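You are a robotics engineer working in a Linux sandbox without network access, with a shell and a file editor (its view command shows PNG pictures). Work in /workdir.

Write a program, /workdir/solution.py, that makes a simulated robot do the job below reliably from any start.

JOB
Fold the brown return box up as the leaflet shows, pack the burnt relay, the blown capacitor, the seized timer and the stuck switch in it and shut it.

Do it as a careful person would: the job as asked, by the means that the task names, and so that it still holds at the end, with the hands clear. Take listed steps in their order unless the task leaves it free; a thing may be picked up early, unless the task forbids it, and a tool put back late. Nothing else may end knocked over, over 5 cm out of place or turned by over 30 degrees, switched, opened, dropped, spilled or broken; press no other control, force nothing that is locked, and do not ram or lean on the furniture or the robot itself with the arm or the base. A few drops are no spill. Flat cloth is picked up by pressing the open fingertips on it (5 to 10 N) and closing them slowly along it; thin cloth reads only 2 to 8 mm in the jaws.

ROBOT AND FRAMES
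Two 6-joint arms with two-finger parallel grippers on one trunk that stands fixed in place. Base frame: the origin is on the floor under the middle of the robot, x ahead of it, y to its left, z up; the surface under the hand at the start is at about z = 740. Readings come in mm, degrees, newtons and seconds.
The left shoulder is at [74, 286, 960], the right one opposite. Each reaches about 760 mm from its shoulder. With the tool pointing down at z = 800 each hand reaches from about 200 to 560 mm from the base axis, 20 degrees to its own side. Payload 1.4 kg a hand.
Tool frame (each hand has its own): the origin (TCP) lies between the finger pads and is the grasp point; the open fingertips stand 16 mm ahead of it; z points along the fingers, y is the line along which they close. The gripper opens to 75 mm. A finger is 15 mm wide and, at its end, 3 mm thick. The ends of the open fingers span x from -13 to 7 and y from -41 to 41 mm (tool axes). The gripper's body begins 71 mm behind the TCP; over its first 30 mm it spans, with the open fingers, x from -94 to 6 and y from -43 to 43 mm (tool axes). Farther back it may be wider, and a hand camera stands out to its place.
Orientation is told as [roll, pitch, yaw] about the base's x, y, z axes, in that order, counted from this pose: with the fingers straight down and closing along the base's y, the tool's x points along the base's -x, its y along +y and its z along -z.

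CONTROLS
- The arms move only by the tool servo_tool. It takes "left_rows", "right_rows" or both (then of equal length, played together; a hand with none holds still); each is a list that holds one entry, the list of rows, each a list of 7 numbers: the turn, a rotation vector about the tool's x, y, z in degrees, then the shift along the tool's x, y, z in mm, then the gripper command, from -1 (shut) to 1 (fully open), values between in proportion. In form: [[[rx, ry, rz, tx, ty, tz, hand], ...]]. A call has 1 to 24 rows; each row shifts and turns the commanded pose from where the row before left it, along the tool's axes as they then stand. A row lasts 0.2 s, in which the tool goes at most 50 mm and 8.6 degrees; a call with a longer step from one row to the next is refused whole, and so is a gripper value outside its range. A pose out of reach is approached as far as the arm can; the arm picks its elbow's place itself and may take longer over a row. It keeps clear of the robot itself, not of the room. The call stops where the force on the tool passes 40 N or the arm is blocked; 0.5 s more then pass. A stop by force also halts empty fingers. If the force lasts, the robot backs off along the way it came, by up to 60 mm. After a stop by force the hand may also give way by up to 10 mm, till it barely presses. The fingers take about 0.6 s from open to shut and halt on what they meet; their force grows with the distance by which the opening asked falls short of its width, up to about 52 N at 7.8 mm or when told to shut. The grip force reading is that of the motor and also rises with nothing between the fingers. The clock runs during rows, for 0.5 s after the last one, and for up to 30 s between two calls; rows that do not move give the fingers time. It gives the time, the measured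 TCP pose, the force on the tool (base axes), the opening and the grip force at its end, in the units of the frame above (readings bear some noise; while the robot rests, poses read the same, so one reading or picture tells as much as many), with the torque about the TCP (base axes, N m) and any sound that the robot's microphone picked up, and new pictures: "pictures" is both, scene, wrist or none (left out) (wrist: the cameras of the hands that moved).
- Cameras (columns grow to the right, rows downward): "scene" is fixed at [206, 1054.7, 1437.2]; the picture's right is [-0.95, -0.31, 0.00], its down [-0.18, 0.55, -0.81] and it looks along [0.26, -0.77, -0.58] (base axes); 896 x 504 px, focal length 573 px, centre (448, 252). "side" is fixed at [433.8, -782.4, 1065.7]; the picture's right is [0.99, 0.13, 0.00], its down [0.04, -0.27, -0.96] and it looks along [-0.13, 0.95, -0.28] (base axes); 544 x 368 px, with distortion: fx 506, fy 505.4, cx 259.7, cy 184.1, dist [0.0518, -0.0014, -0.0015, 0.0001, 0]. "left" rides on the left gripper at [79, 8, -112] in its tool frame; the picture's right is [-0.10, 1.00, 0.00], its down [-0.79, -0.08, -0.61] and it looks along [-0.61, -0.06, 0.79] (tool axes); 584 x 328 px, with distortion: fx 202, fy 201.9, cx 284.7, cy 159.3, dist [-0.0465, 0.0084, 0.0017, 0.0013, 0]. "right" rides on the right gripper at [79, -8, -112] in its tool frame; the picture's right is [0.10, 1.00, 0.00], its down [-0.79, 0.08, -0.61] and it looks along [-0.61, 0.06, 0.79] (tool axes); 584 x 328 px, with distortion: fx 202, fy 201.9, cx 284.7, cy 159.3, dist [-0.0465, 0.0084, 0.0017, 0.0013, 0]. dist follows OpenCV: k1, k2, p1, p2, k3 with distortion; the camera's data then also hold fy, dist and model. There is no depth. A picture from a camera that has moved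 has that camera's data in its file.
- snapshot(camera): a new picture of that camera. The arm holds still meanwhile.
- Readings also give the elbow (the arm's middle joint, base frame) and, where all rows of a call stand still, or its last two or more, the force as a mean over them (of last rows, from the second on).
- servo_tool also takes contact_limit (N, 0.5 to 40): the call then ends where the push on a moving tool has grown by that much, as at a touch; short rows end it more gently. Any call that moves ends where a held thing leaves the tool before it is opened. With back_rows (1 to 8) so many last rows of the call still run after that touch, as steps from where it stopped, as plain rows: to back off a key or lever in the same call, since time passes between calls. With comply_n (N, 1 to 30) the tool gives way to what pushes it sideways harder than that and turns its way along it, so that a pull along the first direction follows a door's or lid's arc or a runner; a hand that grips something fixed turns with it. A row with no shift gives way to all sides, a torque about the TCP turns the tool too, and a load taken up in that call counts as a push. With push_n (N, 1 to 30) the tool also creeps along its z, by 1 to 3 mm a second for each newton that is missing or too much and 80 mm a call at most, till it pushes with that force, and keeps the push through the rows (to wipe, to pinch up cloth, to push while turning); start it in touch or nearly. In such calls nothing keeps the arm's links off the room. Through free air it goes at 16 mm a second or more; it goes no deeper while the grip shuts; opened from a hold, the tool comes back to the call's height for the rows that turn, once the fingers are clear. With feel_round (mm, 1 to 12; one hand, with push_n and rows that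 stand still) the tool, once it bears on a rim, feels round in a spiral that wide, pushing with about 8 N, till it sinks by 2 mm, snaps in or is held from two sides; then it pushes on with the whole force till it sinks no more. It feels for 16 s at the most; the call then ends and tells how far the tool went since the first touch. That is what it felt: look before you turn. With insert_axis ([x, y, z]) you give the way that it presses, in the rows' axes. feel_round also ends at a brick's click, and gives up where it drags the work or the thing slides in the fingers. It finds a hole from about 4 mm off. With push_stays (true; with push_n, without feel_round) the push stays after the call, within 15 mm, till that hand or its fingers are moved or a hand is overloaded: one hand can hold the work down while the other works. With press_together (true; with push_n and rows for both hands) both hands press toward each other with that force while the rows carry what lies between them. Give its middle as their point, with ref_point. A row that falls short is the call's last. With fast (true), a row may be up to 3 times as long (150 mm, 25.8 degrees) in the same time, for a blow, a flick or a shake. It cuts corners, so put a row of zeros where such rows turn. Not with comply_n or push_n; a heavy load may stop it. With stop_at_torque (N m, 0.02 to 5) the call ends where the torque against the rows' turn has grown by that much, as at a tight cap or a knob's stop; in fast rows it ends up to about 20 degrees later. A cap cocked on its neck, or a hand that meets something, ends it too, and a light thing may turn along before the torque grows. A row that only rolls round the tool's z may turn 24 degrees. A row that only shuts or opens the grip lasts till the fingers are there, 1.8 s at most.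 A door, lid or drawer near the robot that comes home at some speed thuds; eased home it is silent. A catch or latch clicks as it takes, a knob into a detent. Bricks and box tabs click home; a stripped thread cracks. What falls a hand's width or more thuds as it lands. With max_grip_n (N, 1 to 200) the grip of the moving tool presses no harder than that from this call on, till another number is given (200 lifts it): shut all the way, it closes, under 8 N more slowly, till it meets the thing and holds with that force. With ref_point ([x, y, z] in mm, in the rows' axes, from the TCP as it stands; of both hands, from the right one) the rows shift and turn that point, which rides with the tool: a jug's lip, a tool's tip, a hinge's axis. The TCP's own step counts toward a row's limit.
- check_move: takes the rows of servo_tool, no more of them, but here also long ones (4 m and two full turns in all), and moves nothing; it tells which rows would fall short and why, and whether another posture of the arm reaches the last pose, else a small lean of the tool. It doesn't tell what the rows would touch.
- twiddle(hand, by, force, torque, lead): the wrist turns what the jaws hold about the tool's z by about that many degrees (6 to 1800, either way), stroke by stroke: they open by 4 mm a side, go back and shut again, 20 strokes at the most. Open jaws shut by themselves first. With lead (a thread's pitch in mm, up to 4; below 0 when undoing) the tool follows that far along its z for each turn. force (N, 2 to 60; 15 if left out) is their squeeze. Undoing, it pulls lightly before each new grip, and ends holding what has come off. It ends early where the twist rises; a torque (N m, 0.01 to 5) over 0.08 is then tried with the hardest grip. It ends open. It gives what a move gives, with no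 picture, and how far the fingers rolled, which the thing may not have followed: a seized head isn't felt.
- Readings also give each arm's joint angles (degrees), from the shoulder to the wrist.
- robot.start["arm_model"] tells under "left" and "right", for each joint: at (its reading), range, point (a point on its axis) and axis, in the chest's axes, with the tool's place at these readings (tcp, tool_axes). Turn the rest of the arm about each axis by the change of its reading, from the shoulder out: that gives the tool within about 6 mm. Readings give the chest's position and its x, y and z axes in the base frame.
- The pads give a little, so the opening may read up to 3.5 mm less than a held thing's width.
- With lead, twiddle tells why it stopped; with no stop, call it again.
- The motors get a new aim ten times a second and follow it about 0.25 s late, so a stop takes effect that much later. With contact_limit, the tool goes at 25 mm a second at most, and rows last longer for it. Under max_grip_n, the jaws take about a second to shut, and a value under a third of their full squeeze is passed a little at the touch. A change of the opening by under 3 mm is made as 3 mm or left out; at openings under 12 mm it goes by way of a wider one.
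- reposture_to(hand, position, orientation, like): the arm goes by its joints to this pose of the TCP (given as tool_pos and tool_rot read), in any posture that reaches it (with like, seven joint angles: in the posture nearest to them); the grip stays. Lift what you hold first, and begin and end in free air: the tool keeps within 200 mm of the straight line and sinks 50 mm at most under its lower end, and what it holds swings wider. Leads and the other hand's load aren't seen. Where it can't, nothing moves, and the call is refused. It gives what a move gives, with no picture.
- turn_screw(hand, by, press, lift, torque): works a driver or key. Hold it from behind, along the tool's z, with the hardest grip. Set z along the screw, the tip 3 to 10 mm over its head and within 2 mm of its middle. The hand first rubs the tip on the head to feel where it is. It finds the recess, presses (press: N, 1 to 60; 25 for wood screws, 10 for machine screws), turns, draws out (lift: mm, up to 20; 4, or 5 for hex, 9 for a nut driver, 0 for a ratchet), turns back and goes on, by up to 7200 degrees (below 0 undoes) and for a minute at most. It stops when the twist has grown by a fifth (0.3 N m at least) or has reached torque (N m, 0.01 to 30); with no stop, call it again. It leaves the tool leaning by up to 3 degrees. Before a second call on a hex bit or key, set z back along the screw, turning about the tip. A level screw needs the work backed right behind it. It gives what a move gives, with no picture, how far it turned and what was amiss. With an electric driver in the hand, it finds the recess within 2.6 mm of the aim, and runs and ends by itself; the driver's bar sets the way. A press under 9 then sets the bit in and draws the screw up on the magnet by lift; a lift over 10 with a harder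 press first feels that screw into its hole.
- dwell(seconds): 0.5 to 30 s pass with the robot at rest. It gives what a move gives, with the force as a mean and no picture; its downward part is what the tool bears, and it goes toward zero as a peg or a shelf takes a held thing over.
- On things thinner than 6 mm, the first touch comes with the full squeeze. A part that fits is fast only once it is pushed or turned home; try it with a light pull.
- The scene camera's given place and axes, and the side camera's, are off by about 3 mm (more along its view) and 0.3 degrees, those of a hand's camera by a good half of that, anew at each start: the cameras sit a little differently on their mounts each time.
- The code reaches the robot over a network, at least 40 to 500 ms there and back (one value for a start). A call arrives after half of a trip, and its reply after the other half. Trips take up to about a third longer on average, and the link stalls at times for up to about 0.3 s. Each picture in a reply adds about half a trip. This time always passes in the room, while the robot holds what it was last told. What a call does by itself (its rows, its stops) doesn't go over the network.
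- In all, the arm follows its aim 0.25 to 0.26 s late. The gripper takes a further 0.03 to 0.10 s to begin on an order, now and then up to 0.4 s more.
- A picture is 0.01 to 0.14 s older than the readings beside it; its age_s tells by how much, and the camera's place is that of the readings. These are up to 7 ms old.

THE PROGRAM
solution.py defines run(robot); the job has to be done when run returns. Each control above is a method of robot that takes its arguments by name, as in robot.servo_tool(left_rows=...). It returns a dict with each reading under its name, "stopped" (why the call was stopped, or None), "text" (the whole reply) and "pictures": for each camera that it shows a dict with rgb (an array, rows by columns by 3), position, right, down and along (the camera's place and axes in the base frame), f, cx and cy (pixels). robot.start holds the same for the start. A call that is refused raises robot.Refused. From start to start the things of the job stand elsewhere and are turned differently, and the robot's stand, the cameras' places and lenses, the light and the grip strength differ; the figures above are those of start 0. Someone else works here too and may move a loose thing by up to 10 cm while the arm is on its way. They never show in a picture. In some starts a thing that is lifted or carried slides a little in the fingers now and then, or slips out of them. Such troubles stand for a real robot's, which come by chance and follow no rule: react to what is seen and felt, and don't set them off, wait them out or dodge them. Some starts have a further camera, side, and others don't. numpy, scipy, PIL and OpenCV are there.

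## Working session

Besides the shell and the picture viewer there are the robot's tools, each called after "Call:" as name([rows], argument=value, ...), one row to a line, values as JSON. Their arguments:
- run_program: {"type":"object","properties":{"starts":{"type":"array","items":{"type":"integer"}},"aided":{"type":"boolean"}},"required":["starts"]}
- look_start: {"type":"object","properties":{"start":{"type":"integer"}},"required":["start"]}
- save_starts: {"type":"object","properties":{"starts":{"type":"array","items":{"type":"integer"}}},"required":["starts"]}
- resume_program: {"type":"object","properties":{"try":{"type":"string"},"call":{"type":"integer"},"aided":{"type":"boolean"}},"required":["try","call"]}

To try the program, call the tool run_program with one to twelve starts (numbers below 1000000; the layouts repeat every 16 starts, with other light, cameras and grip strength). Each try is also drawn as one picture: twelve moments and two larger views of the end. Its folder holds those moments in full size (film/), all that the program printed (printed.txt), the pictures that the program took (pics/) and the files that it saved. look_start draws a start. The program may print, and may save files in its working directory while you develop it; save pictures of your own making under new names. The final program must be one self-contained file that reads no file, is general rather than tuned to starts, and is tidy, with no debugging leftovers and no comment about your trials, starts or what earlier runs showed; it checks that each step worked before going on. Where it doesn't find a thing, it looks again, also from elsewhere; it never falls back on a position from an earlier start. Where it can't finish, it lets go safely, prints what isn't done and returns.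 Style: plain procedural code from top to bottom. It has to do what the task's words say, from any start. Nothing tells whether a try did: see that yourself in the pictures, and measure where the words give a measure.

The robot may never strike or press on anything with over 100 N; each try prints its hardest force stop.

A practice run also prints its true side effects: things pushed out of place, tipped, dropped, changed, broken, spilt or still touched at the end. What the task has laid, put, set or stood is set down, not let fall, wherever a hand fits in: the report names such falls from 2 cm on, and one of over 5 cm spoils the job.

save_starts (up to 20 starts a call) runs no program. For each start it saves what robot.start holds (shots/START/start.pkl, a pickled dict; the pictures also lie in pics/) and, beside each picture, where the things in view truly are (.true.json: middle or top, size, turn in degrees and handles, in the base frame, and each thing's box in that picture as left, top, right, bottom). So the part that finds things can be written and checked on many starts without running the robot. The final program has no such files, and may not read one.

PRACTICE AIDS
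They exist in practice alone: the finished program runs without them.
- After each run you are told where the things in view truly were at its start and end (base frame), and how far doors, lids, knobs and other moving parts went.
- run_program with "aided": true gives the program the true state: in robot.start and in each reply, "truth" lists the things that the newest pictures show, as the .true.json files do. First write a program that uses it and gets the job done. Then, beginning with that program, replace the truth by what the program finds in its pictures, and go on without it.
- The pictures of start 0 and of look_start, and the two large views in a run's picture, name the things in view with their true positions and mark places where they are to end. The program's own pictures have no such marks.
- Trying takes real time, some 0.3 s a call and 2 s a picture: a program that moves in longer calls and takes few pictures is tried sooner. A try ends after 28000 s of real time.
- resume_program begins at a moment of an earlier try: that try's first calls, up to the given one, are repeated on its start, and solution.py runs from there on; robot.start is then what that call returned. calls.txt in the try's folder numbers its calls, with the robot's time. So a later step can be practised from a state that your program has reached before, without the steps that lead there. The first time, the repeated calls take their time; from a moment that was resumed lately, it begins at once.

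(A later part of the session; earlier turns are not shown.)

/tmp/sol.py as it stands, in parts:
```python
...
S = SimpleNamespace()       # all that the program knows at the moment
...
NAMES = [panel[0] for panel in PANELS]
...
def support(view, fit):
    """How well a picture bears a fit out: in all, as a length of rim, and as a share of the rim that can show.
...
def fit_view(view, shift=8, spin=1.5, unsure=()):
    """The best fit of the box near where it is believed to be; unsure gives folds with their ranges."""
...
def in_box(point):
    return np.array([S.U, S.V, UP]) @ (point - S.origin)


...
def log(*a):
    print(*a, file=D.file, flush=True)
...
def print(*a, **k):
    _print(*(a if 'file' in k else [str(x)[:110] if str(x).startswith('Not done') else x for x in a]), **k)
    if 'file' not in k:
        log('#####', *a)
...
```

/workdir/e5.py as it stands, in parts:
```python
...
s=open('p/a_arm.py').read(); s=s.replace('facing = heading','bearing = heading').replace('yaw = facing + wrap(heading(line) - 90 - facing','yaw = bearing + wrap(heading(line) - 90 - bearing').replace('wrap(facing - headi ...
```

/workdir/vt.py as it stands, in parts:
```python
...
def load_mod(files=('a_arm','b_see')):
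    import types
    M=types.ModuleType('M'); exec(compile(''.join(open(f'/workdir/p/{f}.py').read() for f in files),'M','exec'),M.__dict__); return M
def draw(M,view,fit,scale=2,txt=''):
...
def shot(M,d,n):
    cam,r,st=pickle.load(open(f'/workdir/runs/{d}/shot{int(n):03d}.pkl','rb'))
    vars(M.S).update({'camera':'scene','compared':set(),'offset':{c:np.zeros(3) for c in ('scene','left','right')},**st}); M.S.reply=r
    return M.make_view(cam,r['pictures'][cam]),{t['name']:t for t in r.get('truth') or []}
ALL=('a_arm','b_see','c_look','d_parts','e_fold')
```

```bash
cd /workdir; ./lg 073_start206 496 620 all | cut -c1-260; cat sh6.py; cat vt.py; cat t47.py; cat t48.py
```

```text
496 r:  box(388,-177,741,88) |  BW=38 LBe=83 RBe=83 box(386,-176,738,90) 0.66
PARTS cap(418,-203,3) tim(346,-202,5) swi(421,-142,-184) cap(344,-140,0) | TRUE rel(422,-205,753,0,0) cap(346,-142,753,-1,0) tim(345,-203,754,-1,0) swi(427,-145,753,-1,0)
===== 17 shut the lid after call 496
497 go_both L(-1,355,61) e(-1,5,6) F(0,0,0) o75 R(-4,-142,76) e(-4,-2,1) F(-3,2,1) o29
498 r:  box(388,-177,741,88) |   box(382,-177,738,90) 0.93
499 l:  box(388,-177,741,88) |   box(377,-173,743,91) 0.94
500 move_both L(-1,269,48) e(0,4,2) F(0,2,2) o75 R(6,-92,19) e(-3,-3,-2) F(1,-2,-2) FW=89 WT=88 IW=91 RFe=90 FL=45 LFe=90 LW=92 RS=90 LS=91 box(388,-177,741,88 t0)
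501 move_both L(-3,58,78) e(7,16,-13) F(-1,7,3) o75 R(5,-85,23) e(-1,-10,-5) F(0,-4,1) FW=90 WT=88 IW=91 BW=90 LID=43 LFe=90 RFe=90 LBe=90 RBe=90 LW=92 box(386,-175,741,90 t0)
502 move_both L(-2,48,65) e(8,14,-10) F(-1,4,1) o75 R(5,-86,23) e(-1,-11,-5) F(-1,-3,0) FW=90 WT=88 IW=91 BW=90 LID=64 LFe=90 LBe=90 RFe=90 FL=45 RBe=90 box(387,-176,741,90 t0)
503 move_both L(-2,49,64) e(9,-5,11) F(1,1,2) o75 R(8,-138,42) e(-2,1,0) F(-2,2,0) BW=90 LID=64 WT=88 LBe=90 FW=89 IW=91 RBe=90 FL=45 RFe=90 LFe=90 box(387,-176,741,90 t0)
504 move_both L(-2,49,64) e(9,-5,11) F(1,0,1) o75 R(-30,-143,71) e(0,-3,1) F(0,1,0) o75 BW=90 LID=64 LBe=90 RBe=90 WT=88 FL=45 LFe=90 FW=89 LW=92 IW=91 box(387,-176,741,90 t0)
505 r: BW=90 LID=64 box(387,-176,741,90) |  BW=90 LID=65 LBe=83 RBe=83 box(381,-179,738,91) 0.87
506 tuck_flap R(-1,-93,77) e(-1,-3,1) F(0,-1,0) o60
507 move_both L(-8,56,67) e(7,-1,6) F(0,1,1) o75 R(-2,-90,70) e(1,-3,4) F(0,-1,1) o60 WT=88 FL=47 BW=90 FW=89 IW=91 LID=67 LBe=90 LFe=90 RBe=90 RFe=90 box(387,-176,741,90 t0)
508 move_both L(-12,55,65) e(2,3,-2) F(0,0,2) o75 R(-3,-82,64) e(1,-4,4) F(0,0,1) o60 WT=88 FL=48 BW=88 FW=89 IW=91 LBe=90 LID=73 LFe=90 RBe=90 RFe=90 box(387,-176,741,90 t0)
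509 move_both L(-13,53,66) e(3,16,-16) F(0,3,2) o75 R(-5,-74,62) e(4,-8,4) F(-2,-1,2) o60 FL=47 WT=88 BW=90 FW=90 IW=91 LBe=90 LID=73 LFe=90 RFe=90 RBe=90 box(387,-175,741,90 t0)
510 move_both L(-14,52,67) e(8,38,-43) F(1,8,3) o75 R(-4,-72,63) e(11,-19,2) F(-1,-9,3) o60 FL=47 WT=88 BW=90 FW=90 IW=91 LBe=90 LID=73 LFe=90 RFe=90 RBe=90 box(387,-175,741,90 t0)
FIT FLAP False [('back wall', 89), ('lid', 75), ('flap', 44)] (3,6,-3) good 0.92 of 34
512 move_both L(-13,54,65) e(1,-5,6) F(1,0,2) o75 R(-2,-123,79) e(-2,0,3) F(-1,2,1) o60 BW=90 FL=46 LBe=90 LID=69 WT=88 FW=89 IW=91 RBe=90 LW=92 LFe=90 box(384,-178,741,90 t0)
##### Trouble when trying to shut the lid: the finger slid off the flap.
513 let_go L(-14,53,66) e(-1,-1,1) F(0,-1,1) o75
514 release L(-42,100,105) e(0,1,-5) F(2,-2,-1) o75
515 go L(-123,586,188) e(-2,-2,8) F(1,1,0) o75
516 go L(-162,597,201) e(-3,-3,9) F(2,0,0) o51
517 go R(-169,-239,192) e(-1,0,1) F(2,-2,0) o44
518 s:  box(382,-178,741,90) | LOCATE scene True LBe=83 box(400,-173,740,97) 
519 go_both L(-1,356,61) e(-1,6,6) F(0,1,1) o75 R(-2,-143,78) e(-2,-3,3) F(0,0,1)
520 r:  box(382,-178,741,90) |  LBe=83 RBe=83 box(377,-181,737,95) 0.95
521 l:  box(382,-178,741,90) |  LBe=83 RBe=83 box(384,-183,744,94) 0.50
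522 move_both L(-5,269,47) e(-2,5,2) F(-1,0,0) o75 R(-8,-83,17) e(-4,-3,-2) F(0,-1,-1) FW=89 IW=91 WT=88 RFe=90 LFe=90 RS=90 LS=91 LID=41 BW=50 RBe=88 box(382,-178,741,90 t0)
523 move_both L(-4,62,70) e(8,23,-24) F(-1,7,0) o75 R(-9,-78,19) e(-1,-13,-7) F(0,-4,0) FW=90 IW=91 WT=88 BW=90 LID=53 LFe=90 RFe=90 LBe=90 RBe=90 LW=92 box(384,-178,741,91 t0)
524 move_both L(-2,54,61) e(9,16,-15) F(-2,5,1) o75 R(-9,-78,19) e(-1,-13,-7) F(-1,-3,0) FW=90 IW=91 WT=88 BW=90 LID=70 FL=45 LFe=90 RFe=90 LBe=90 RBe=90 box(384,-178,741,91 t0)
525 move_both L(-2,55,59) e(9,-4,7) F(1,-1,2) o75 R(-5,-131,41) e(0,-1,2) F(-2,1,0) BW=90 LID=71 WT=88 LBe=90 FW=89 FL=45 RBe=90 IW=91 RFe=90 LFe=90 box(384,-178,741,91 t0)
526 move_both L(-3,55,59) e(8,-4,7) F(0,1,1) o75 R(-31,-143,70) e(-1,-3,0) F(2,-2,-1) o75 BW=90 LID=71 LBe=90 RBe=90 FL=45 WT=88 FW=89 LW=92 IW=91 LFe=90 box(384,-178,741,91 t0)
527 r:  box(384,-178,741,91) |  LBe=83 RBe=83 box(375,-179,738,94) 0.82
528 move_both L(3,54,64) e(6,-3,5) F(0,-1,1) o75 R(-32,-140,69) e(-2,0,-1) F(0,0,-1) o75 BW=90 LID=70 LBe=90 RBe=90 FL=45 WT=88 FW=89 LFe=90 IW=92 LW=92 box(384,-178,741,91 t0)
529 r: LID=70 box(384,-178,741,91) |  LID=69 LBe=83 RBe=83 box(374,-180,737,93) 0.88
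530 move_both L(2,58,67) e(5,-2,6) F(0,1,2) o75 R(-31,-140,69) e(-1,0,-1) F(0,0,-1) o75 BW=89 LID=67 LBe=90 RBe=90 WT=88 FL=45 FW=89 LFe=90 IW=92 LW=92 box(384,-178,741,91 t0)
531 r: LID=67 box(384,-178,741,91) |  LID=68 LBe=83 RBe=83 box(374,-180,739,93) 0.85
532 curl_flap R(-2,-127,66) e(-2,-3,-1) F(-3,0,-1) o12
533 move_both L(1,58,65) e(4,0,4) F(-1,1,2) o75 R(-2,-100,65) e(-2,-6,1) F(1,-2,-1) BW=88 WT=88 FL=47 FW=89 IW=92 LID=67 LBe=90 RBe=90 LFe=90 RFe=90 box(384,-178,741,91 t0)
534 move_both L(1,52,74) e(7,11,-8) F(0,4,1) o75 R(0,-77,64) e(0,-17,0) F(-1,-3,0) WT=88 BW=89 FL=94 IW=92 FW=89 LID=58 LBe=90 LFe=90 RBe=90 RFe=90 box(385,-184,741,91 t0)
535 move_both L(0,49,77) e(10,21,-21) F(-1,10,2) o75 R(1,-65,65) e(0,-30,1) F(2,-9,2) WT=88 FL=108 BW=86 IW=92 LID=58 FW=89 LBe=90 LFe=90 RBe=89 RFe=90 box(385,-187,741,91 t0)
536 move_both L(2,56,69) e(4,-5,10) F(1,0,1) o75 R(-1,-108,65) e(-1,1,-1) F(3,0,-1) WT=88 BW=84 FL=56 FW=89 IW=92 LID=66 LBe=89 LFe=90 RBe=89 RFe=90 box(385,-187,741,91 t0)
537 curl_flap R(-3,-145,66) e(-3,0,-1) F(-1,0,1)
538 move_both L(2,56,69) e(4,-5,10) F(0,0,1) o75 R(-32,-141,71) e(-2,-1,1) F(-2,3,0) o75 BW=84 LID=66 LBe=89 RBe=89 WT=88 LFe=90 FW=89 IW=92 FL=56 LW=92 box(385,-187,741,91 t0)
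539 r: BW=84 FL=56 box(385,-187,741,91) |  BW=90 FL=61 LBe=83 RBe=83 box(375,-190,740,94) 0.77
540 tuck_flap R(1,-91,72) e(-1,-3,0) F(0,-1,1) o60
541 move_both L(1,65,67) e(4,-3,8) F(0,1,1) o75 R(-4,-87,66) e(-1,-3,2) F(1,0,1) o60 WT=88 BW=84 FW=89 IW=92 FL=56 LID=66 LBe=89 LFe=90 RBe=89 RFe=90 box(385,-187,741,91 t0)
542 move_both L(0,65,67) e(4,2,2) F(0,0,2) o75 R(-6,-79,60) e(-1,-3,0) F(0,1,2) o60 WT=88 BW=84 FW=89 IW=92 FL=56 LID=66 LFe=90 LBe=89 RBe=89 RFe=90 box(385,-187,741,91 t0)
543 move_both L(-2,60,72) e(4,10,-9) F(-1,2,0) o75 R(-7,-73,58) e(2,-8,0) F(0,-3,0) o60 WT=88 BW=87 FW=89 IW=92 LID=61 LFe=90 FL=56 LBe=90 RBe=89 RFe=90 box(384,-186,741,91 t0)
544 move_both L(-3,58,73) e(9,28,-36) F(-1,9,2) o75 R(-7,-71,58) e(8,-19,-2) F(-1,-8,2) o60 WT=88 BW=90 FW=90 IW=92 LID=57 LFe=90 FL=56 LBe=90 RBe=90 RFe=90 box(384,-186,741,92 t0)
FIT FLAP True [('back wall', 90), ('lid', 68), ('flap', 69)] (0,2,-2) good 0.27 of 4
546 move_both L(-2,54,70) e(8,30,-35) F(-2,9,3) o75 R(-12,-70,48) e(11,-21,-9) F(0,-9,0) o49 WT=88 FW=90 IW=92 BW=90 LFe=90 FL=56 LID=64 LBe=90 RBe=90 RFe=90 box(384,-186,741,91 t0)
547 move_both L(4,53,71) e(13,34,-34) F(1,9,1) o75 R(-16,-67,43) e(8,-20,-12) F(0,-8,-1) o43 WT=88 FW=90 IW=92 BW=90 LFe=90 FL=57 LID=66 LBe=90 RBe=90 RFe=90 box(387,-184,742,87 t0)
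548 move_both L(11,49,72) e(18,38,-32) F(1,8,1) o75 R(-20,-66,40) e(6,-20,-13) F(-1,-9,-2) o37 WT=88 FW=90 IW=92 LFe=90 BW=90 LID=67 FL=59 LBe=90 RFe=90 RBe=90 box(389,-185,742,83 t0)
549 move_both L(10,49,71) e(16,-5,21) F(-1,5,5) o75 R(-20,-69,34) e(2,-6,-5) F(0,-2,-1) o37 WT=88 FW=89 IW=92 LFe=90 LID=69 BW=90 FL=59 LBe=90 RFe=90 RBe=90 box(389,-186,741,82 t0)
550 move_both L(5,51,54) e(15,-14,22) F(0,1,2) o75 R(-23,-104,102) e(-5,-2,-5) F(0,0,0) o37 BW=90 LID=86 LBe=90 FL=-6 WT=88 RBe=90 LW=92 FW=89 LS=91 IW=92 box(388,-186,741,83 t0)
551 go R(-3,-67,96) e(-3,-2,-1) F(0,-1,0) o24
552 shut_lid R(2,-65,53) e(3,-1,18) F(-2,-1,10) o24
553 move_both L(-1,97,117) e(-3,1,-8) F(0,-3,-1) o75 R(2,-65,53) e(3,-1,18) F(-1,-1,10) o24 WT=88 FL=4 IW=92 FW=90 RFe=90 LID=88 LFe=90 LBe=90 BW=90 RW=94 box(388,-186,741,83 t0)
554 shut_lid R(-3,-95,109) e(-3,0,-3) F(0,1,-1) o24
555 go L(-122,621,201) e(0,1,11) F(0,-1,-1) o51
556 lid_is_shut R(-4,-213,91) e(-4,0,1) F(-2,2,0) o75
557 r:  box(388,-186,741,83) |  LBe=83 RBe=83 box(374,-187,737,88) 0.95
##### Trouble when trying to shut the lid: the lid does not stay shut.
558 go R(-151,-240,194) e(-1,-1,1) F(-1,0,0) o63
559 s: FL=4 box(388,-186,741,83) | LOCATE scene True FL=42 LBe=83 box(424,-189,740,100) 
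560 go_both L(1,353,59) e(1,3,4) F(1,1,2) o75 R(-2,-143,77) e(-2,-3,2) F(-3,1,0)
561 r: LID=51 box(388,-186,741,83) | failed LID=44 RBe=83 box(368,-196,736,93) 
##### Trouble when trying to shut the lid: the box has been moved.
562 let_go L(13,358,66) e(0,3,2) F(-1,0,-2) o75
563 release L(-24,407,106) e(0,1,5) F(1,-1,-2) o75
564 go L(-124,619,204) e(0,-3,10) F(1,2,0) o53
565 go R(-165,-217,195) e(-1,-1,1) F(3,-2,1)
##### Not done: shut the lid.
##### 0:0/0s 1:0/179s 2:79/22s 3:90/21s 4:101/107s 5:158/51s 6:187/35s 7:202/75s 8:230/33s 9:245/32s 10:260/99s 11:310/14s 12:319/46s 13:345/47s 14:370/42s 15:392/20s 16:402/188s 17:496/164s FAILED  r

import sys,pickle,cv2,numpy as np
ims=[]
for a in sys.argv[1:]:
    t,n=a.split(':'); import glob; d=glob.glob('runs/%s*'%t)[0]
    cam,r,_=pickle.load(open('%s/shot%03d.pkl'%(d,int(n)),'rb')); im=r['pictures'][cam]['rgb'][...,::-1].copy()
    im=cv2.resize(im,(876,492),interpolation=cv2.INTER_CUBIC); cv2.putText(im,a,(4,480),0,0.6,(255,255,255),1,cv2.LINE_AA); ims.append(im)
while len(ims)%2: ims.append(ims[0]*0)
cv2.imwrite('v/sh.png',np.vstack([np.hstack(ims[i:i+2]) for i in range(0,len(ims),2)]))
import numpy as np, cv2, pickle, time
def load_mod(files=('a_arm','b_see')):
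    import types
    M=types.ModuleType('M'); exec(compile(''.join(open(f'/workdir/p/{f}.py').read() for f in files),'M','exec'),M.__dict__); return M
def draw(M,view,fit,scale=2,txt=''):
    im=cv2.resize(cv2.cvtColor(view.rgb,cv2.COLOR_RGB2BGR),None,fx=scale,fy=scale,interpolation=cv2.INTER_CUBIC)
    m=cv2.resize(view.free,None,fx=scale,fy=scale)<0.5; im[m,1]=np.minimum(255,im[m,1].astype(int)+25)
    e=M.visible_edges(view,fit)
    if len(e.rim):
        s=M.edge_strength(view,e,1).max(1)
        for p,r,k in zip(M.project(view,e.points),e.rim,s):
            c=((0,255,0) if r else (255,255,0)) if k>0.3 else ((0,0,255) if r else (255,0,255))
            cv2.circle(im,tuple(np.round((p+0.5)*scale-0.5).astype(int)),1,c,-1)
    cv2.putText(im,txt,(4,im.shape[0]-8),cv2.FONT_HERSHEY_SIMPLEX,0.45,(255,255,255),1,cv2.LINE_AA)
    return im
np.set_printoptions(precision=1,suppress=True,linewidth=200)
def shot(M,d,n):
    cam,r,st=pickle.load(open(f'/workdir/runs/{d}/shot{int(n):03d}.pkl','rb'))
    vars(M.S).update({'camera':'scene','compared':set(),'offset':{c:np.zeros(3) for c in ('scene','left','right')},**st}); M.S.reply=r
    return M.make_view(cam,r['pictures'][cam]),{t['name']:t for t in r.get('truth') or []}
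ALL=('a_arm','b_see','c_look','d_parts','e_fold')
from vt import *
import sys
M=load_mod(ALL); S=M.S
ims=[]
for a in sys.argv[1:]:
    d,n=a.split(':'); view,T=shot(M,'072_start'+d,n)
    M.go_by(view.camera); fit=M.fit_view(view); s=M.support(view,fit)
    ims.append(draw(M,view,fit,1.5,a+' %.2f of %d'%(s[2],s[1])))
    print(a,view.camera,fit[:7],{k:round(fit[6+M.NAMES.index(k)]) for k in ('back wall','lid','left wing','right wing','flap')},{k[17:]:round(t['now']) for k,t in T.items() if k[17:] in('back wall','lid','left lid wing','right lid wing','lid flap')})
while len(ims)%2: ims.append(ims[0]*0)
cv2.imwrite('v/t45.png',np.vstack([np.hstack(ims[i:i+2]) for i in range(0,len(ims),2)]))
from vt import *
import sys
M=load_mod(ALL); S=M.S
ims=[]
for a,step,fold in (('196:292',10,{}),('196:308',10,{}),('192:600',17,{'back wall':50,'lid':53,'flap':55}),('200:518',17,{}),('200:552',17,{})):
    d,n=a.split(':'); view,T=shot(M,'072_start'+d,n)
    S.former=pickle.load(open('runs/072_start%s/state%02d.pkl'%(d,step),'rb'))['fit']
    for k,v in fold.items(): M.expect(k,v)
    t=time.time(); print(a,S.changed,[round(M.fold(k)) for k in S.changed],S.fit[:3])
    ok=M.locate(view,40,200); s=M.support(view,S.fit)
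    print('   ',ok,S.fit[[0,1,6]],[round(M.fold(k)) for k in S.changed],'%.1f %.2f'%(s[0],s[2]),'%.0fs'%(time.time()-t),{k[17:]:round(t['now']) for k,t in T.items() if k[17:] in S.changed+['lid flap']},T['brown return box']['centre'])
```

```bash
cd /workdir; python3 sh6.py 073_start202:439 073_start202:446 073_start202:448 073_start202:433; ls v/sh.png
```

```text
v/sh.png
```

View /workdir/v/sh.png

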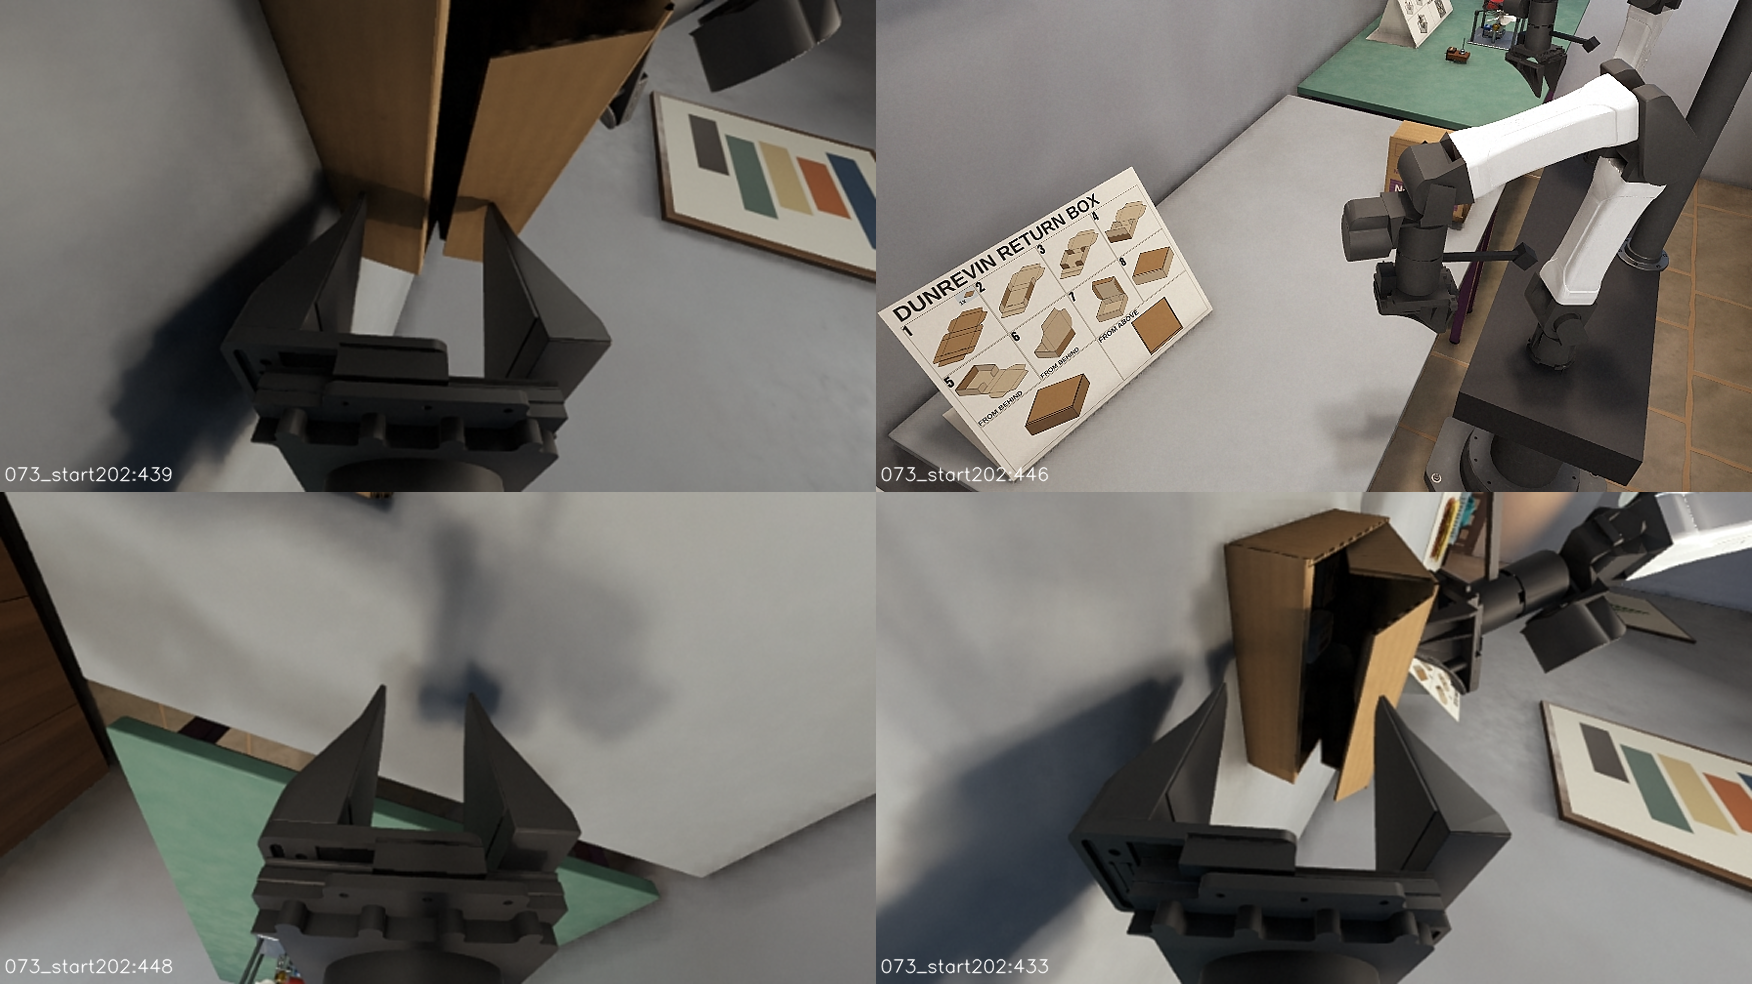

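```bash
cd /workdir; for d in runs/073_*; do echo "== $d"; awk '/===== 17/{f=1} f' $d/log.txt | grep -E "FIT FLAP|FIT SHUT|#####|curl_flap|tuck_flap>move_both|tip_lid>look|tip_lid>move_both" | grep -E "FIT FLAP|FIT SHUT|#####|curl_flap r|tuck_flap>move_both" | sed -E 's/^([0-9]+) [0-9]+\/[0-9]+ tuck_flap>move_both.*o[0-9]+ R(\([^)]*\)).* o[0-9]+ (.*)box(\([^)]*\)).*/\1 R\2 \3\4/' | sed -E 's/(FW|WT|IW|LFe|RFe|LBe|RBe|LW|RW|LS|RS)=[0-9]+ //g' | cut -c1-150; done
```

```text
== runs/073_start193
459 3082/943 shut_lid>curl_flap r10 R(2,-125,76) e(2,-1,0) F(3,-1,-1) o36 
464 3130/951 shut_lid>curl_flap r2 R(2,-140,72) e(2,4,-4) F(-1,0,-1) o0 
468 R(1,-89,60) BW=86 FL=69 LID=68 (392,-181,741,91 t0)
469 R(0,-81,56) BW=85 FL=79 LID=70 (392,-181,741,90 t0)
470 R(-1,-73,56) BW=86 FL=89 LID=69 (391,-180,741,90 t0)
471 R(-2,-69,56) BW=90 FL=98 LID=63 (391,-178,741,90 t0)
        FIT FLAP True [('back wall', 88), ('lid', 66), ('flap', 98)] (-2,4,-3) good 0.87 of 30
473 R(-1,-67,51) FL=104 BW=90 LID=67 (391,-176,741,90 t0)
474 R(-2,-66,43) FL=109 BW=90 LID=71 (391,-175,741,90 t0)
475 R(-4,-66,38) FL=114 BW=90 LID=76 (390,-176,741,90 t0)
476 R(-3,-70,31) FL=113 BW=90 LID=79 (391,-177,741,90 t0)
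477 R(-3,-100,100) BW=89 LID=94 FL=86 (391,-177,741,90 t0)
        FIT SHUT True BW=93 LID=88 FL=90 box(393,-181,737,92) err(0,3,-0) off(4,-13,-2) good 0.93 of 48
##### The box is folded, packed and shut.
##### 0:0/0s 1:0/238s 2:108/37s 3:124/21s 4:135/52s 5:164/53s 6:193/38s 7:208/34s 8:223/36s 9:238/35s 10:253/97s 11:300/16s 12:310/49s 13:337/51s 14:3
== runs/073_start200
440 R(2,-90,67) FL=58 BW=90 LID=68 (393,-158,741,86 t0)
441 R(2,-83,62) FL=64 BW=88 LID=72 (393,-158,741,86 t0)
442 R(0,-76,60) FL=80 BW=87 LID=73 (393,-158,741,86 t0)
443 R(-1,-73,60) FL=91 BW=89 LID=69 (392,-158,741,86 t0)
        FIT FLAP True [('back wall', 88), ('lid', 71), ('flap', 90)] (-1,6,-1) good 0.90 of 26
445 R(-2,-72,55) FL=105 BW=90 LID=72 (391,-157,741,85 t0)
446 R(-3,-71,46) FL=111 BW=90 LID=76 (391,-157,741,85 t0)
447 R(-3,-74,39) FL=113 BW=90 LID=80 (392,-160,742,84 t0)
448 R(-1,-78,38) FL=111 LID=81 BW=90 (393,-161,741,84 t0)
449 R(-3,-110,100) BW=88 LID=94 FL=85 (393,-171,741,82 t0)
        FIT SHUT True BW=93 LID=88 FL=90 box(391,-180,736,86) err(-2,-2,0) off(-19,1,-2) good 0.96 of 47
##### The box is folded, packed and shut.
##### 0:0/0s 1:0/146s 2:56/24s 3:67/22s 4:78/57s 5:107/58s 6:136/39s 7:151/37s 8:166/36s 9:181/36s 10:196/110s 11:247/16s 12:256/53s 13:283/55s 14:309
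== runs/073_start202
435 R(-0,-93,67) BW=90 FL=54 LID=71 (390,-174,741,92 t0)
436 R(-1,-87,61) BW=90 FL=70 LID=71 (390,-174,741,92 t0)
437 R(-3,-79,58) FL=85 BW=88 LID=72 (390,-174,741,92 t0)
438 R(-6,-73,58) FL=95 BW=87 LID=73 (388,-176,741,92 t0)
        FIT FLAP False [('back wall', 92), ('lid', 68), ('flap', 38)] (-4,4,6) good 0.91 of 27
440 R(1,-126,73) BW=86 LID=73 FL=53 (385,-179,741,91 t0)
##### Trouble when trying to shut the lid: the finger slid off the flap.
##### Trouble when trying to shut the lid: the box was lost from sight.
##### Trouble when trying to shut the lid: the right hand missed the side wall.
##### Not done: shut the lid.
##### 0:0/0s 1:0/165s 2:64/39s 3:80/23s 4:91/30s 5:106/59s 6:135/45s 7:153/38s 8:168/39s 9:183/60s 10:207/114s 11:257/17s 12:266/60s 13:296/55s 14:322
== runs/073_start204
473 R(2,-90,66) BW=90 FL=64 LID=67 (390,-169,741,89 t0)
474 R(1,-82,61) BW=90 FL=79 LID=67 (390,-169,741,89 t0)
475 R(-1,-75,58) BW=90 FL=95 LID=66 (389,-170,741,89 t0)
476 R(1,-74,58) BW=90 FL=98 LID=65 (388,-171,741,91 t0)
        FIT FLAP True [('back wall', 90), ('lid', 73), ('flap', 54)] (-11,7,0) good 0.00 of 0
478 R(2,-74,52) FL=103 BW=90 LID=69 (387,-171,741,93 t0)
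479 R(2,-72,44) FL=109 BW=90 LID=74 (386,-171,741,94 t0)
480 R(2,-75,38) FL=113 BW=90 LID=78 (386,-175,742,94 t0)
481 R(5,-79,36) FL=113 BW=90 LID=80 (388,-177,741,94 t0)
482 R(-2,-112,99) BW=88 LID=94 FL=86 (389,-183,741,93 t0)
        FIT SHUT True BW=92 LID=89 FL=90 box(407,-195,740,94) err(0,-3,2) off(6,-3,-0) good 0.96 of 46
##### The box is folded, packed and shut.
##### 0:0/0s 1:0/267s 2:96/36s 3:112/25s 4:123/61s 5:152/65s 6:182/42s 7:197/40s 8:212/40s 9:228/38s 10:243/117s 11:294/32s 12:305/57s 13:332/61s 14:3
== runs/073_start205
420 R(1,-92,68) BW=90 FL=49 LID=67 (388,-182,741,85 t0)
421 R(-0,-84,63) FL=54 BW=89 LID=70 (388,-182,741,85 t0)
422 R(-1,-78,61) FL=67 BW=88 LID=71 (388,-182,741,85 t0)
423 R(-3,-74,61) FL=81 BW=87 LID=71 (387,-184,741,85 t0)
        FIT FLAP True [('back wall', 87), ('lid', 72), ('flap', 81)] (-0,2,-1) good 0.92 of 29
425 R(-6,-72,55) FL=88 BW=86 LID=78 (386,-183,741,84 t0)
426 R(-3,-73,56) FL=89 BW=86 LID=79 (386,-182,741,84 t0)
427 R(-4,-70,42) FL=111 BW=90 LID=80 (385,-180,741,83 t0)
428 R(-6,-76,38) FL=105 BW=88 LID=84 (384,-182,741,83 t0)
429 R(-8,-109,95) BW=87 LID=88 FL=90 (383,-193,741,82 t0)
        FIT SHUT True BW=93 LID=87 FL=90 box(380,-200,736,85) err(-2,-2,1) off(0,-10,-3) good 0.93 of 45
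##### The box is folded, packed and shut.
##### 0:0/0s 1:0/143s 2:64/23s 3:75/22s 4:86/55s 5:115/53s 6:144/36s 7:159/34s 8:174/35s 9:189/35s 10:204/98s 11:254/16s 12:264/49s 13:291/58s 14:321/
== runs/073_start206
507 R(-2,-90,70) FL=47 BW=90 LID=67 (387,-176,741,90 t0)
508 R(-3,-82,64) FL=48 BW=88 LID=73 (387,-176,741,90 t0)
509 R(-5,-74,62) FL=47 BW=90 LID=73 (387,-175,741,90 t0)
510 R(-4,-72,63) FL=47 BW=90 LID=73 (387,-175,741,90 t0)
        FIT FLAP False [('back wall', 89), ('lid', 75), ('flap', 44)] (3,6,-3) good 0.92 of 34
512 R(-2,-123,79) BW=90 FL=46 LID=69 (384,-178,741,90 t0)
##### Trouble when trying to shut the lid: the finger slid off the flap.
532 3603/1102 shut_lid>curl_flap r10 R(-2,-127,66) e(-2,-3,-1) F(-3,-0,-1) o12 
537 3637/1108 shut_lid>curl_flap r2 R(-3,-145,66) e(-3,-0,-1) F(-1,-0,1) o0 
541 R(-4,-87,66) BW=84 FL=56 LID=66 (385,-187,741,91 t0)
542 R(-6,-79,60) BW=84 FL=56 LID=66 (385,-187,741,91 t0)
543 R(-7,-73,58) BW=87 LID=61 FL=56 (384,-186,741,91 t0)
544 R(-7,-71,58) BW=90 LID=57 FL=56 (384,-186,741,92 t0)
        FIT FLAP True [('back wall', 90), ('lid', 68), ('flap', 69)] (0,2,-2) good 0.27 of 4
546 R(-12,-70,48) BW=90 FL=56 LID=64 (384,-186,741,91 t0)
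547 R(-16,-67,43) BW=90 FL=57 LID=66 (387,-184,742,87 t0)
548 R(-20,-66,40) BW=90 LID=67 FL=59 (389,-185,742,83 t0)
549 R(-20,-69,34) LID=69 BW=90 FL=59 (389,-186,741,82 t0)
550 R(-23,-104,102) BW=90 LID=86 FL=-6 (388,-186,741,83 t0)
        FIT SHUT False BW=56 LID=42 FL=27 box(374,-187,737,88) err(-2,1,-3) off(-13,-8,-2) good 0.95 of 77
##### Trouble when trying to shut the lid: the lid does not stay shut.
##### Trouble when trying to shut the lid: the box has been moved.
##### Not done: shut the lid.
##### 0:0/0s 1:0/179s 2:79/22s 3:90/21s 4:101/107s 5:158/51s 6:187/35s 7:202/75s 8:230/33s 9:245/32s 10:260/99s 11:310/14s 12:319/46s 13:345/47s 14:37
== runs/073_start208
486 R(-0,-83,62) FL=84 BW=90 LID=64 (390,-170,741,95 t0)
487 R(-2,-76,58) FL=97 BW=90 LID=64 (390,-170,741,95 t0)
488 R(-2,-75,58) FL=99 BW=90 LID=64 (390,-170,741,95 t0)
489 R(-2,-74,58) FL=99 BW=90 LID=64 (390,-170,741,96 t0)
        FIT FLAP True [('back wall', 89), ('lid', 66), ('flap', 102)] (-2,4,-1) good 0.91 of 33
491 R(-2,-74,51) FL=106 BW=90 LID=70 (390,-170,742,96 t0)
492 R(-3,-73,41) FL=111 BW=90 LID=75 (390,-170,741,96 t0)
493 R(-3,-76,35) FL=117 BW=91 LID=79 (391,-174,741,96 t0)
494 R(-1,-80,29) FL=118 BW=91 LID=82 (392,-177,741,96 t0)
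495 R(-5,-112,96) BW=88 LID=94 FL=86 (394,-191,741,94 t0)
        FIT SHUT True BW=94 LID=86 FL=90 box(408,-174,740,89) err(-1,-2,-3) off(-6,7,0) good 0.92 of 52
##### The box is folded, packed and shut.
##### 0:0/0s 1:0/191s 2:87/22s 3:98/22s 4:109/55s 5:140/106s 6:193/36s 7:208/35s 8:223/35s 9:238/36s 10:253/156s 11:325/14s 12:334/50s 13:359/51s 14:3
== runs/073_start211
440 3032/918 shut_lid>curl_flap r10 R(-0,-127,70) e(-0,-2,0) F(1,-1,-0) o39 
445 3077/926 shut_lid>curl_flap r2 R(0,-143,66) e(0,2,-3) F(3,-0,-2) o0 
449 R(-1,-84,69) FL=63 BW=85 LID=72 (390,-173,741,93 t0)
450 R(-1,-80,64) FL=72 BW=85 LID=73 (390,-171,741,93 t0)
451 R(-0,-77,64) FL=73 BW=85 LID=73 (390,-169,741,93 t0)
452 R(1,-76,64) FL=78 BW=87 LID=70 (391,-168,741,94 t0)
        FIT FLAP True [('back wall', 88), ('lid', 70), ('flap', 81)] (1,3,-4) good 0.95 of 35
454 R(0,-73,49) FL=112 BW=90 LID=74 (392,-167,741,95 t0)
455 R(-0,-73,45) FL=118 BW=90 LID=76 (391,-168,741,96 t0)
456 R(-0,-74,39) FL=120 BW=90 LID=80 (390,-168,741,97 t0)
457 R(1,-78,30) FL=113 BW=90 LID=82 (391,-169,741,97 t0)
458 R(-2,-109,99) BW=90 LID=92 FL=88 (391,-170,741,97 t0)
        FIT SHUT True BW=93 LID=87 FL=90 box(413,-146,739,89) err(-0,-1,0) off(-1,-4,-1) good 0.91 of 48
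##### The box is folded, packed and shut.
##### 0:0/0s 1:0/164s 2:69/36s 3:85/21s 4:96/81s 5:141/55s 6:170/40s 7:185/34s 8:200/38s 9:216/35s 10:231/102s 11:281/16s 12:290/47s 13:316/50s 14:342
== runs/073_start212
509 R(-3,-86,65) BW=85 FL=70 LID=70 (395,-161,741,95 t0)
510 R(-4,-78,59) BW=85 FL=84 LID=71 (395,-161,741,95 t0)
511 R(-4,-75,57) BW=85 FL=88 LID=71 (396,-160,741,96 t0)
512 R(-2,-73,57) BW=90 FL=95 LID=65 (397,-158,741,97 t0)
        FIT FLAP True [('back wall', 90), ('lid', 72), ('flap', 49)] (5,19,-1) good 0.80 of 21
514 R(-2,-72,51) BW=90 FL=102 LID=68 (397,-158,741,97 t0)
515 R(-4,-70,39) BW=90 FL=108 LID=73 (397,-158,741,97 t0)
516 R(-4,-70,37) FL=112 BW=90 LID=78 (397,-158,742,97 t0)
517 R(-3,-72,31) FL=111 BW=90 LID=80 (397,-159,741,97 t0)
518 R(-3,-107,102) BW=89 LID=94 FL=86 (397,-160,741,97 t0)
        FIT SHUT True BW=94 LID=86 FL=90 box(422,-140,745,90) err(3,1,-3) off(6,1,2) good 0.89 of 52
##### The box is folded, packed and shut.
##### 0:0/0s 1:0/214s 2:90/34s 3:106/22s 4:117/55s 5:146/117s 6:207/41s 7:224/78s 8:252/46s 9:269/54s 10:293/102s 11:342/17s 12:352/52s 13:378/52s 14:
== runs/073_start217
497 R(2,-84,73) FL=63 BW=88 LID=67 (396,-156,741,89 t0)
498 R(2,-80,65) FL=77 BW=88 LID=69 (397,-156,741,89 t0)
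499 R(2,-77,64) FL=85 BW=90 LID=66 (398,-154,741,90 t0)
500 R(2,-76,63) FL=84 BW=90 LID=66 (398,-154,741,90 t0)
        FIT FLAP True [('back wall', 89), ('lid', 64), ('flap', 104)] (-5,8,-2) good 0.92 of 29
502 R(5,-76,52) FL=103 LID=73 BW=90 (398,-155,742,91 t0)
503 R(3,-76,42) FL=110 LID=77 BW=90 (398,-156,741,90 t0)
504 R(5,-79,35) FL=116 LID=80 BW=90 (401,-161,742,90 t1)
505 R(8,-83,31) FL=114 LID=82 BW=90 (402,-162,741,90 t0)
506 R(4,-116,96) BW=90 LID=92 FL=88 (404,-173,741,89 t0)
        FIT SHUT True BW=94 LID=85 FL=90 box(416,-155,742,86) err(0,-5,-4) off(-2,0,1) good 0.90 of 49
##### The box is folded, packed and shut.
##### 0:0/0s 1:0/224s 2:101/24s 3:112/21s 4:123/50s 5:154/53s 6:184/81s 7:214/35s 8:229/36s 9:244/34s 10:259/117s 11:317/14s 12:327/50s 13:354/50s 14:
== runs/073_start219
475 R(-0,-90,63) FL=54 BW=90 LID=66 (384,-185,741,90 t0)
476 R(-1,-82,61) FL=62 BW=90 LID=67 (384,-185,741,90 t0)
477 R(-2,-74,59) FL=82 BW=90 LID=67 (384,-185,741,90 t0)
478 R(-2,-71,59) FL=91 BW=90 LID=66 (384,-186,741,90 t0)
        FIT FLAP True [('back wall', 87), ('lid', 71), ('flap', 91)] (0,0,-3) good 0.96 of 29
480 R(-3,-71,53) FL=104 BW=90 LID=71 (383,-186,741,89 t0)
481 R(-2,-71,45) FL=112 BW=90 LID=75 (383,-186,741,89 t0)
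482 R(-4,-74,36) FL=119 BW=90 LID=79 (382,-189,741,89 t0)
483 R(-3,-79,28) FL=114 BW=91 LID=82 (382,-190,741,89 t0)
484 R(-6,-110,96) BW=90 LID=93 FL=88 (384,-196,741,89 t0)
        FIT SHUT True BW=93 LID=88 FL=90 box(382,-198,735,90) err(-1,2,2) off(-2,-1,-4) good 0.94 of 49
##### The box is folded, packed and shut.
##### 0:0/0s 1:0/194s 2:82/23s 3:93/22s 4:104/57s 5:133/56s 6:162/39s 7:177/36s 8:192/85s 9:220/36s 10:235/120s 11:289/18s 12:299/83s 13:344/56s 14:37
== runs/073_start223
540 R(-0,-91,62) FL=58 BW=90 LID=70 (386,-170,741,93 t0)
541 R(-1,-85,58) FL=71 BW=89 LID=71 (386,-170,741,93 t0)
542 R(-2,-77,56) FL=89 BW=89 LID=70 (385,-170,741,93 t0)
543 R(-2,-75,56) FL=95 BW=90 LID=68 (385,-169,741,93 t0)
        FIT FLAP True [('back wall', 89), ('lid', 70), ('flap', 97)] (-1,3,1) good 0.98 of 31
545 R(-4,-75,52) FL=100 BW=90 LID=72 (384,-169,741,93 t0)
546 R(-4,-75,45) FL=106 BW=90 LID=75 (384,-170,741,93 t0)
547 R(-4,-77,37) FL=113 BW=90 LID=80 (384,-173,741,93 t0)
548 R(-2,-83,34) FL=112 BW=90 LID=81 (385,-176,741,93 t0)
549 R(-5,-116,101) BW=88 LID=94 FL=86 (387,-184,741,92 t0)
        FIT SHUT True BW=92 LID=89 FL=90 box(396,-186,737,94) err(1,2,0) off(-3,-3,-2) good 0.94 of 48
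##### The box is folded, packed and shut.
##### 0:0/0s 1:0/237s 2:101/24s 3:112/21s 4:123/134s 5:194/58s 6:224/42s 7:241/116s 8:282/35s 9:297/37s 10:312/165s 11:385/16s 12:395/50s 13:420/50s 1
```

```bash
cd /workdir; cat > t49.py <<'E'
from vt import *
import sys,glob,re
M=load_mod(ALL); S=M.S
ims=[]
cases=[]
for d in sorted(glob.glob('runs/07[23]_*')):
    for l in open(d+'/log.txt'):
        m=re.match(r'(\d+)\s+\S*flap_is_folded',l)
        if m: cases.append((d[5:],int(m[1])))
sel=sys.argv[1:]
for d,n in cases:
    if sel and '%s:%d'%(d[-3:],n) not in sel: continue
    view,T=shot(M,d,n)
    fit=M.fit_view(view,8,1.5,[('flap',20,120),('lid',56,86)]); s=M.support(view,fit)
    ims.append(draw(M,view,fit,1.5,'%s:%d %.2f of %d'%(d,n,s[2],s[1])))
    print(d,n,M.in_box(fit[:3]),fit[3:6],S.askew['right'],{k:round(fit[6+M.NAMES.index(k)]) for k in ('back wall','lid','flap')},{k[17:]:round(t['now']) for k,t in T.items() if k[17:] in('back wall','lid','lid flap')},'%.2f %d'%(s[2],s[1]))
while len(ims)%2: ims.append(ims[0]*0)
cv2.imwrite('v/t45.png',np.vstack([np.hstack(ims[i:i+2]) for i in range(0,min(len(ims),6),2)]))
E
python3 t49.py; python3 t49.py 202:439 204:477 212:513 206:511 206:545 217:501 >/dev/null; grep -A3 -h "fold_flap>fold_on_lid>look\|fold_on_lid>look" /dev/null; for d in runs/073_*; do awk '/===== 14/{f=1} /===== 16/{f=0} f' $d/log.txt | grep -A1 "look.*TRUE" | grep -oE "TRUE|FIT|FL=[0-9]+" | tr '\n' ' '; echo $d; done
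```

```text
TRUE FIT TRUE FIT TRUE FIT TRUE FIT TRUE FL=44 FIT FL=43 TRUE FL=44 FIT FL=43 TRUE FL=44 FIT FL=43 TRUE FL=43 FIT FL=43 runs/073_start193
TRUE FIT TRUE FIT TRUE FIT TRUE FIT TRUE FL=50 FIT FL=48 TRUE FL=50 FIT FL=48 TRUE FL=50 FIT FL=48 TRUE FL=49 FIT FL=48 runs/073_start200
TRUE FIT TRUE FIT TRUE FIT TRUE FIT TRUE FL=50 FIT FL=51 TRUE FL=50 FIT FL=51 TRUE FL=50 FIT FL=51 TRUE FL=50 FIT FL=51 runs/073_start202
TRUE FIT TRUE FIT TRUE FIT TRUE FIT TRUE FL=52 FIT FL=52 TRUE FL=52 FIT FL=52 TRUE FL=52 FIT FL=52 TRUE FL=52 FIT FL=52 runs/073_start204
TRUE FIT TRUE FIT TRUE FIT TRUE FIT TRUE FL=46 FIT FL=45 TRUE FL=46 FIT FL=45 TRUE FL=46 FIT FL=45 TRUE FL=45 FIT FL=45 runs/073_start205
TRUE FIT TRUE FIT TRUE FIT TRUE FIT TRUE FL=45 FIT FL=42 TRUE FL=45 FIT FL=42 TRUE FL=45 FIT FL=42 TRUE FL=45 FIT FL=42 runs/073_start206
TRUE FIT TRUE FIT TRUE FIT TRUE FIT TRUE FL=69 FIT FL=69 TRUE FL=69 FIT FL=69 TRUE FL=69 FIT FL=69 TRUE FL=69 FIT FL=69 runs/073_start208
TRUE FIT TRUE FIT TRUE FIT TRUE FIT TRUE FL=42 FIT FL=42 TRUE FL=42 FIT FL=42 TRUE FL=42 FIT FL=42 TRUE FL=42 FIT FL=42 runs/073_start211
TRUE FIT TRUE FIT TRUE FIT TRUE FIT TRUE FL=53 FIT FL=53 TRUE FL=53 FIT FL=53 TRUE FL=53 FIT FL=53 TRUE FL=53 FIT FL=53 runs/073_start212
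TRUE FIT TRUE FIT TRUE FIT TRUE FIT TRUE FL=56 FIT FL=56 TRUE FL=56 FIT FL=56 TRUE FL=56 FIT FL=56 TRUE FL=55 FIT FL=56 runs/073_start217
TRUE FIT TRUE FIT TRUE FIT TRUE FIT TRUE FL=53 FIT FL=52 TRUE FL=53 FIT FL=52 TRUE FL=53 FIT FL=52 TRUE FL=52 FIT FL=52 runs/073_start219
TRUE FIT TRUE FIT TRUE FIT TRUE FIT TRUE FL=51 FIT FL=46 TRUE FL=51 FIT FL=46 TRUE FL=51 FIT FL=46 TRUE FL=51 FIT FL=46 runs/073_start223Traceback (most recent call last):
  File "/workdir/t49.py", line 14, in <module>
    fit=M.fit_view(view,8,1.5,[('flap',20,120),('lid',56,86)]); s=M.support(view,fit)
  File "M", line 659, in fit_view
AttributeError: 'types.SimpleNamespace' object has no attribute 'former'
```

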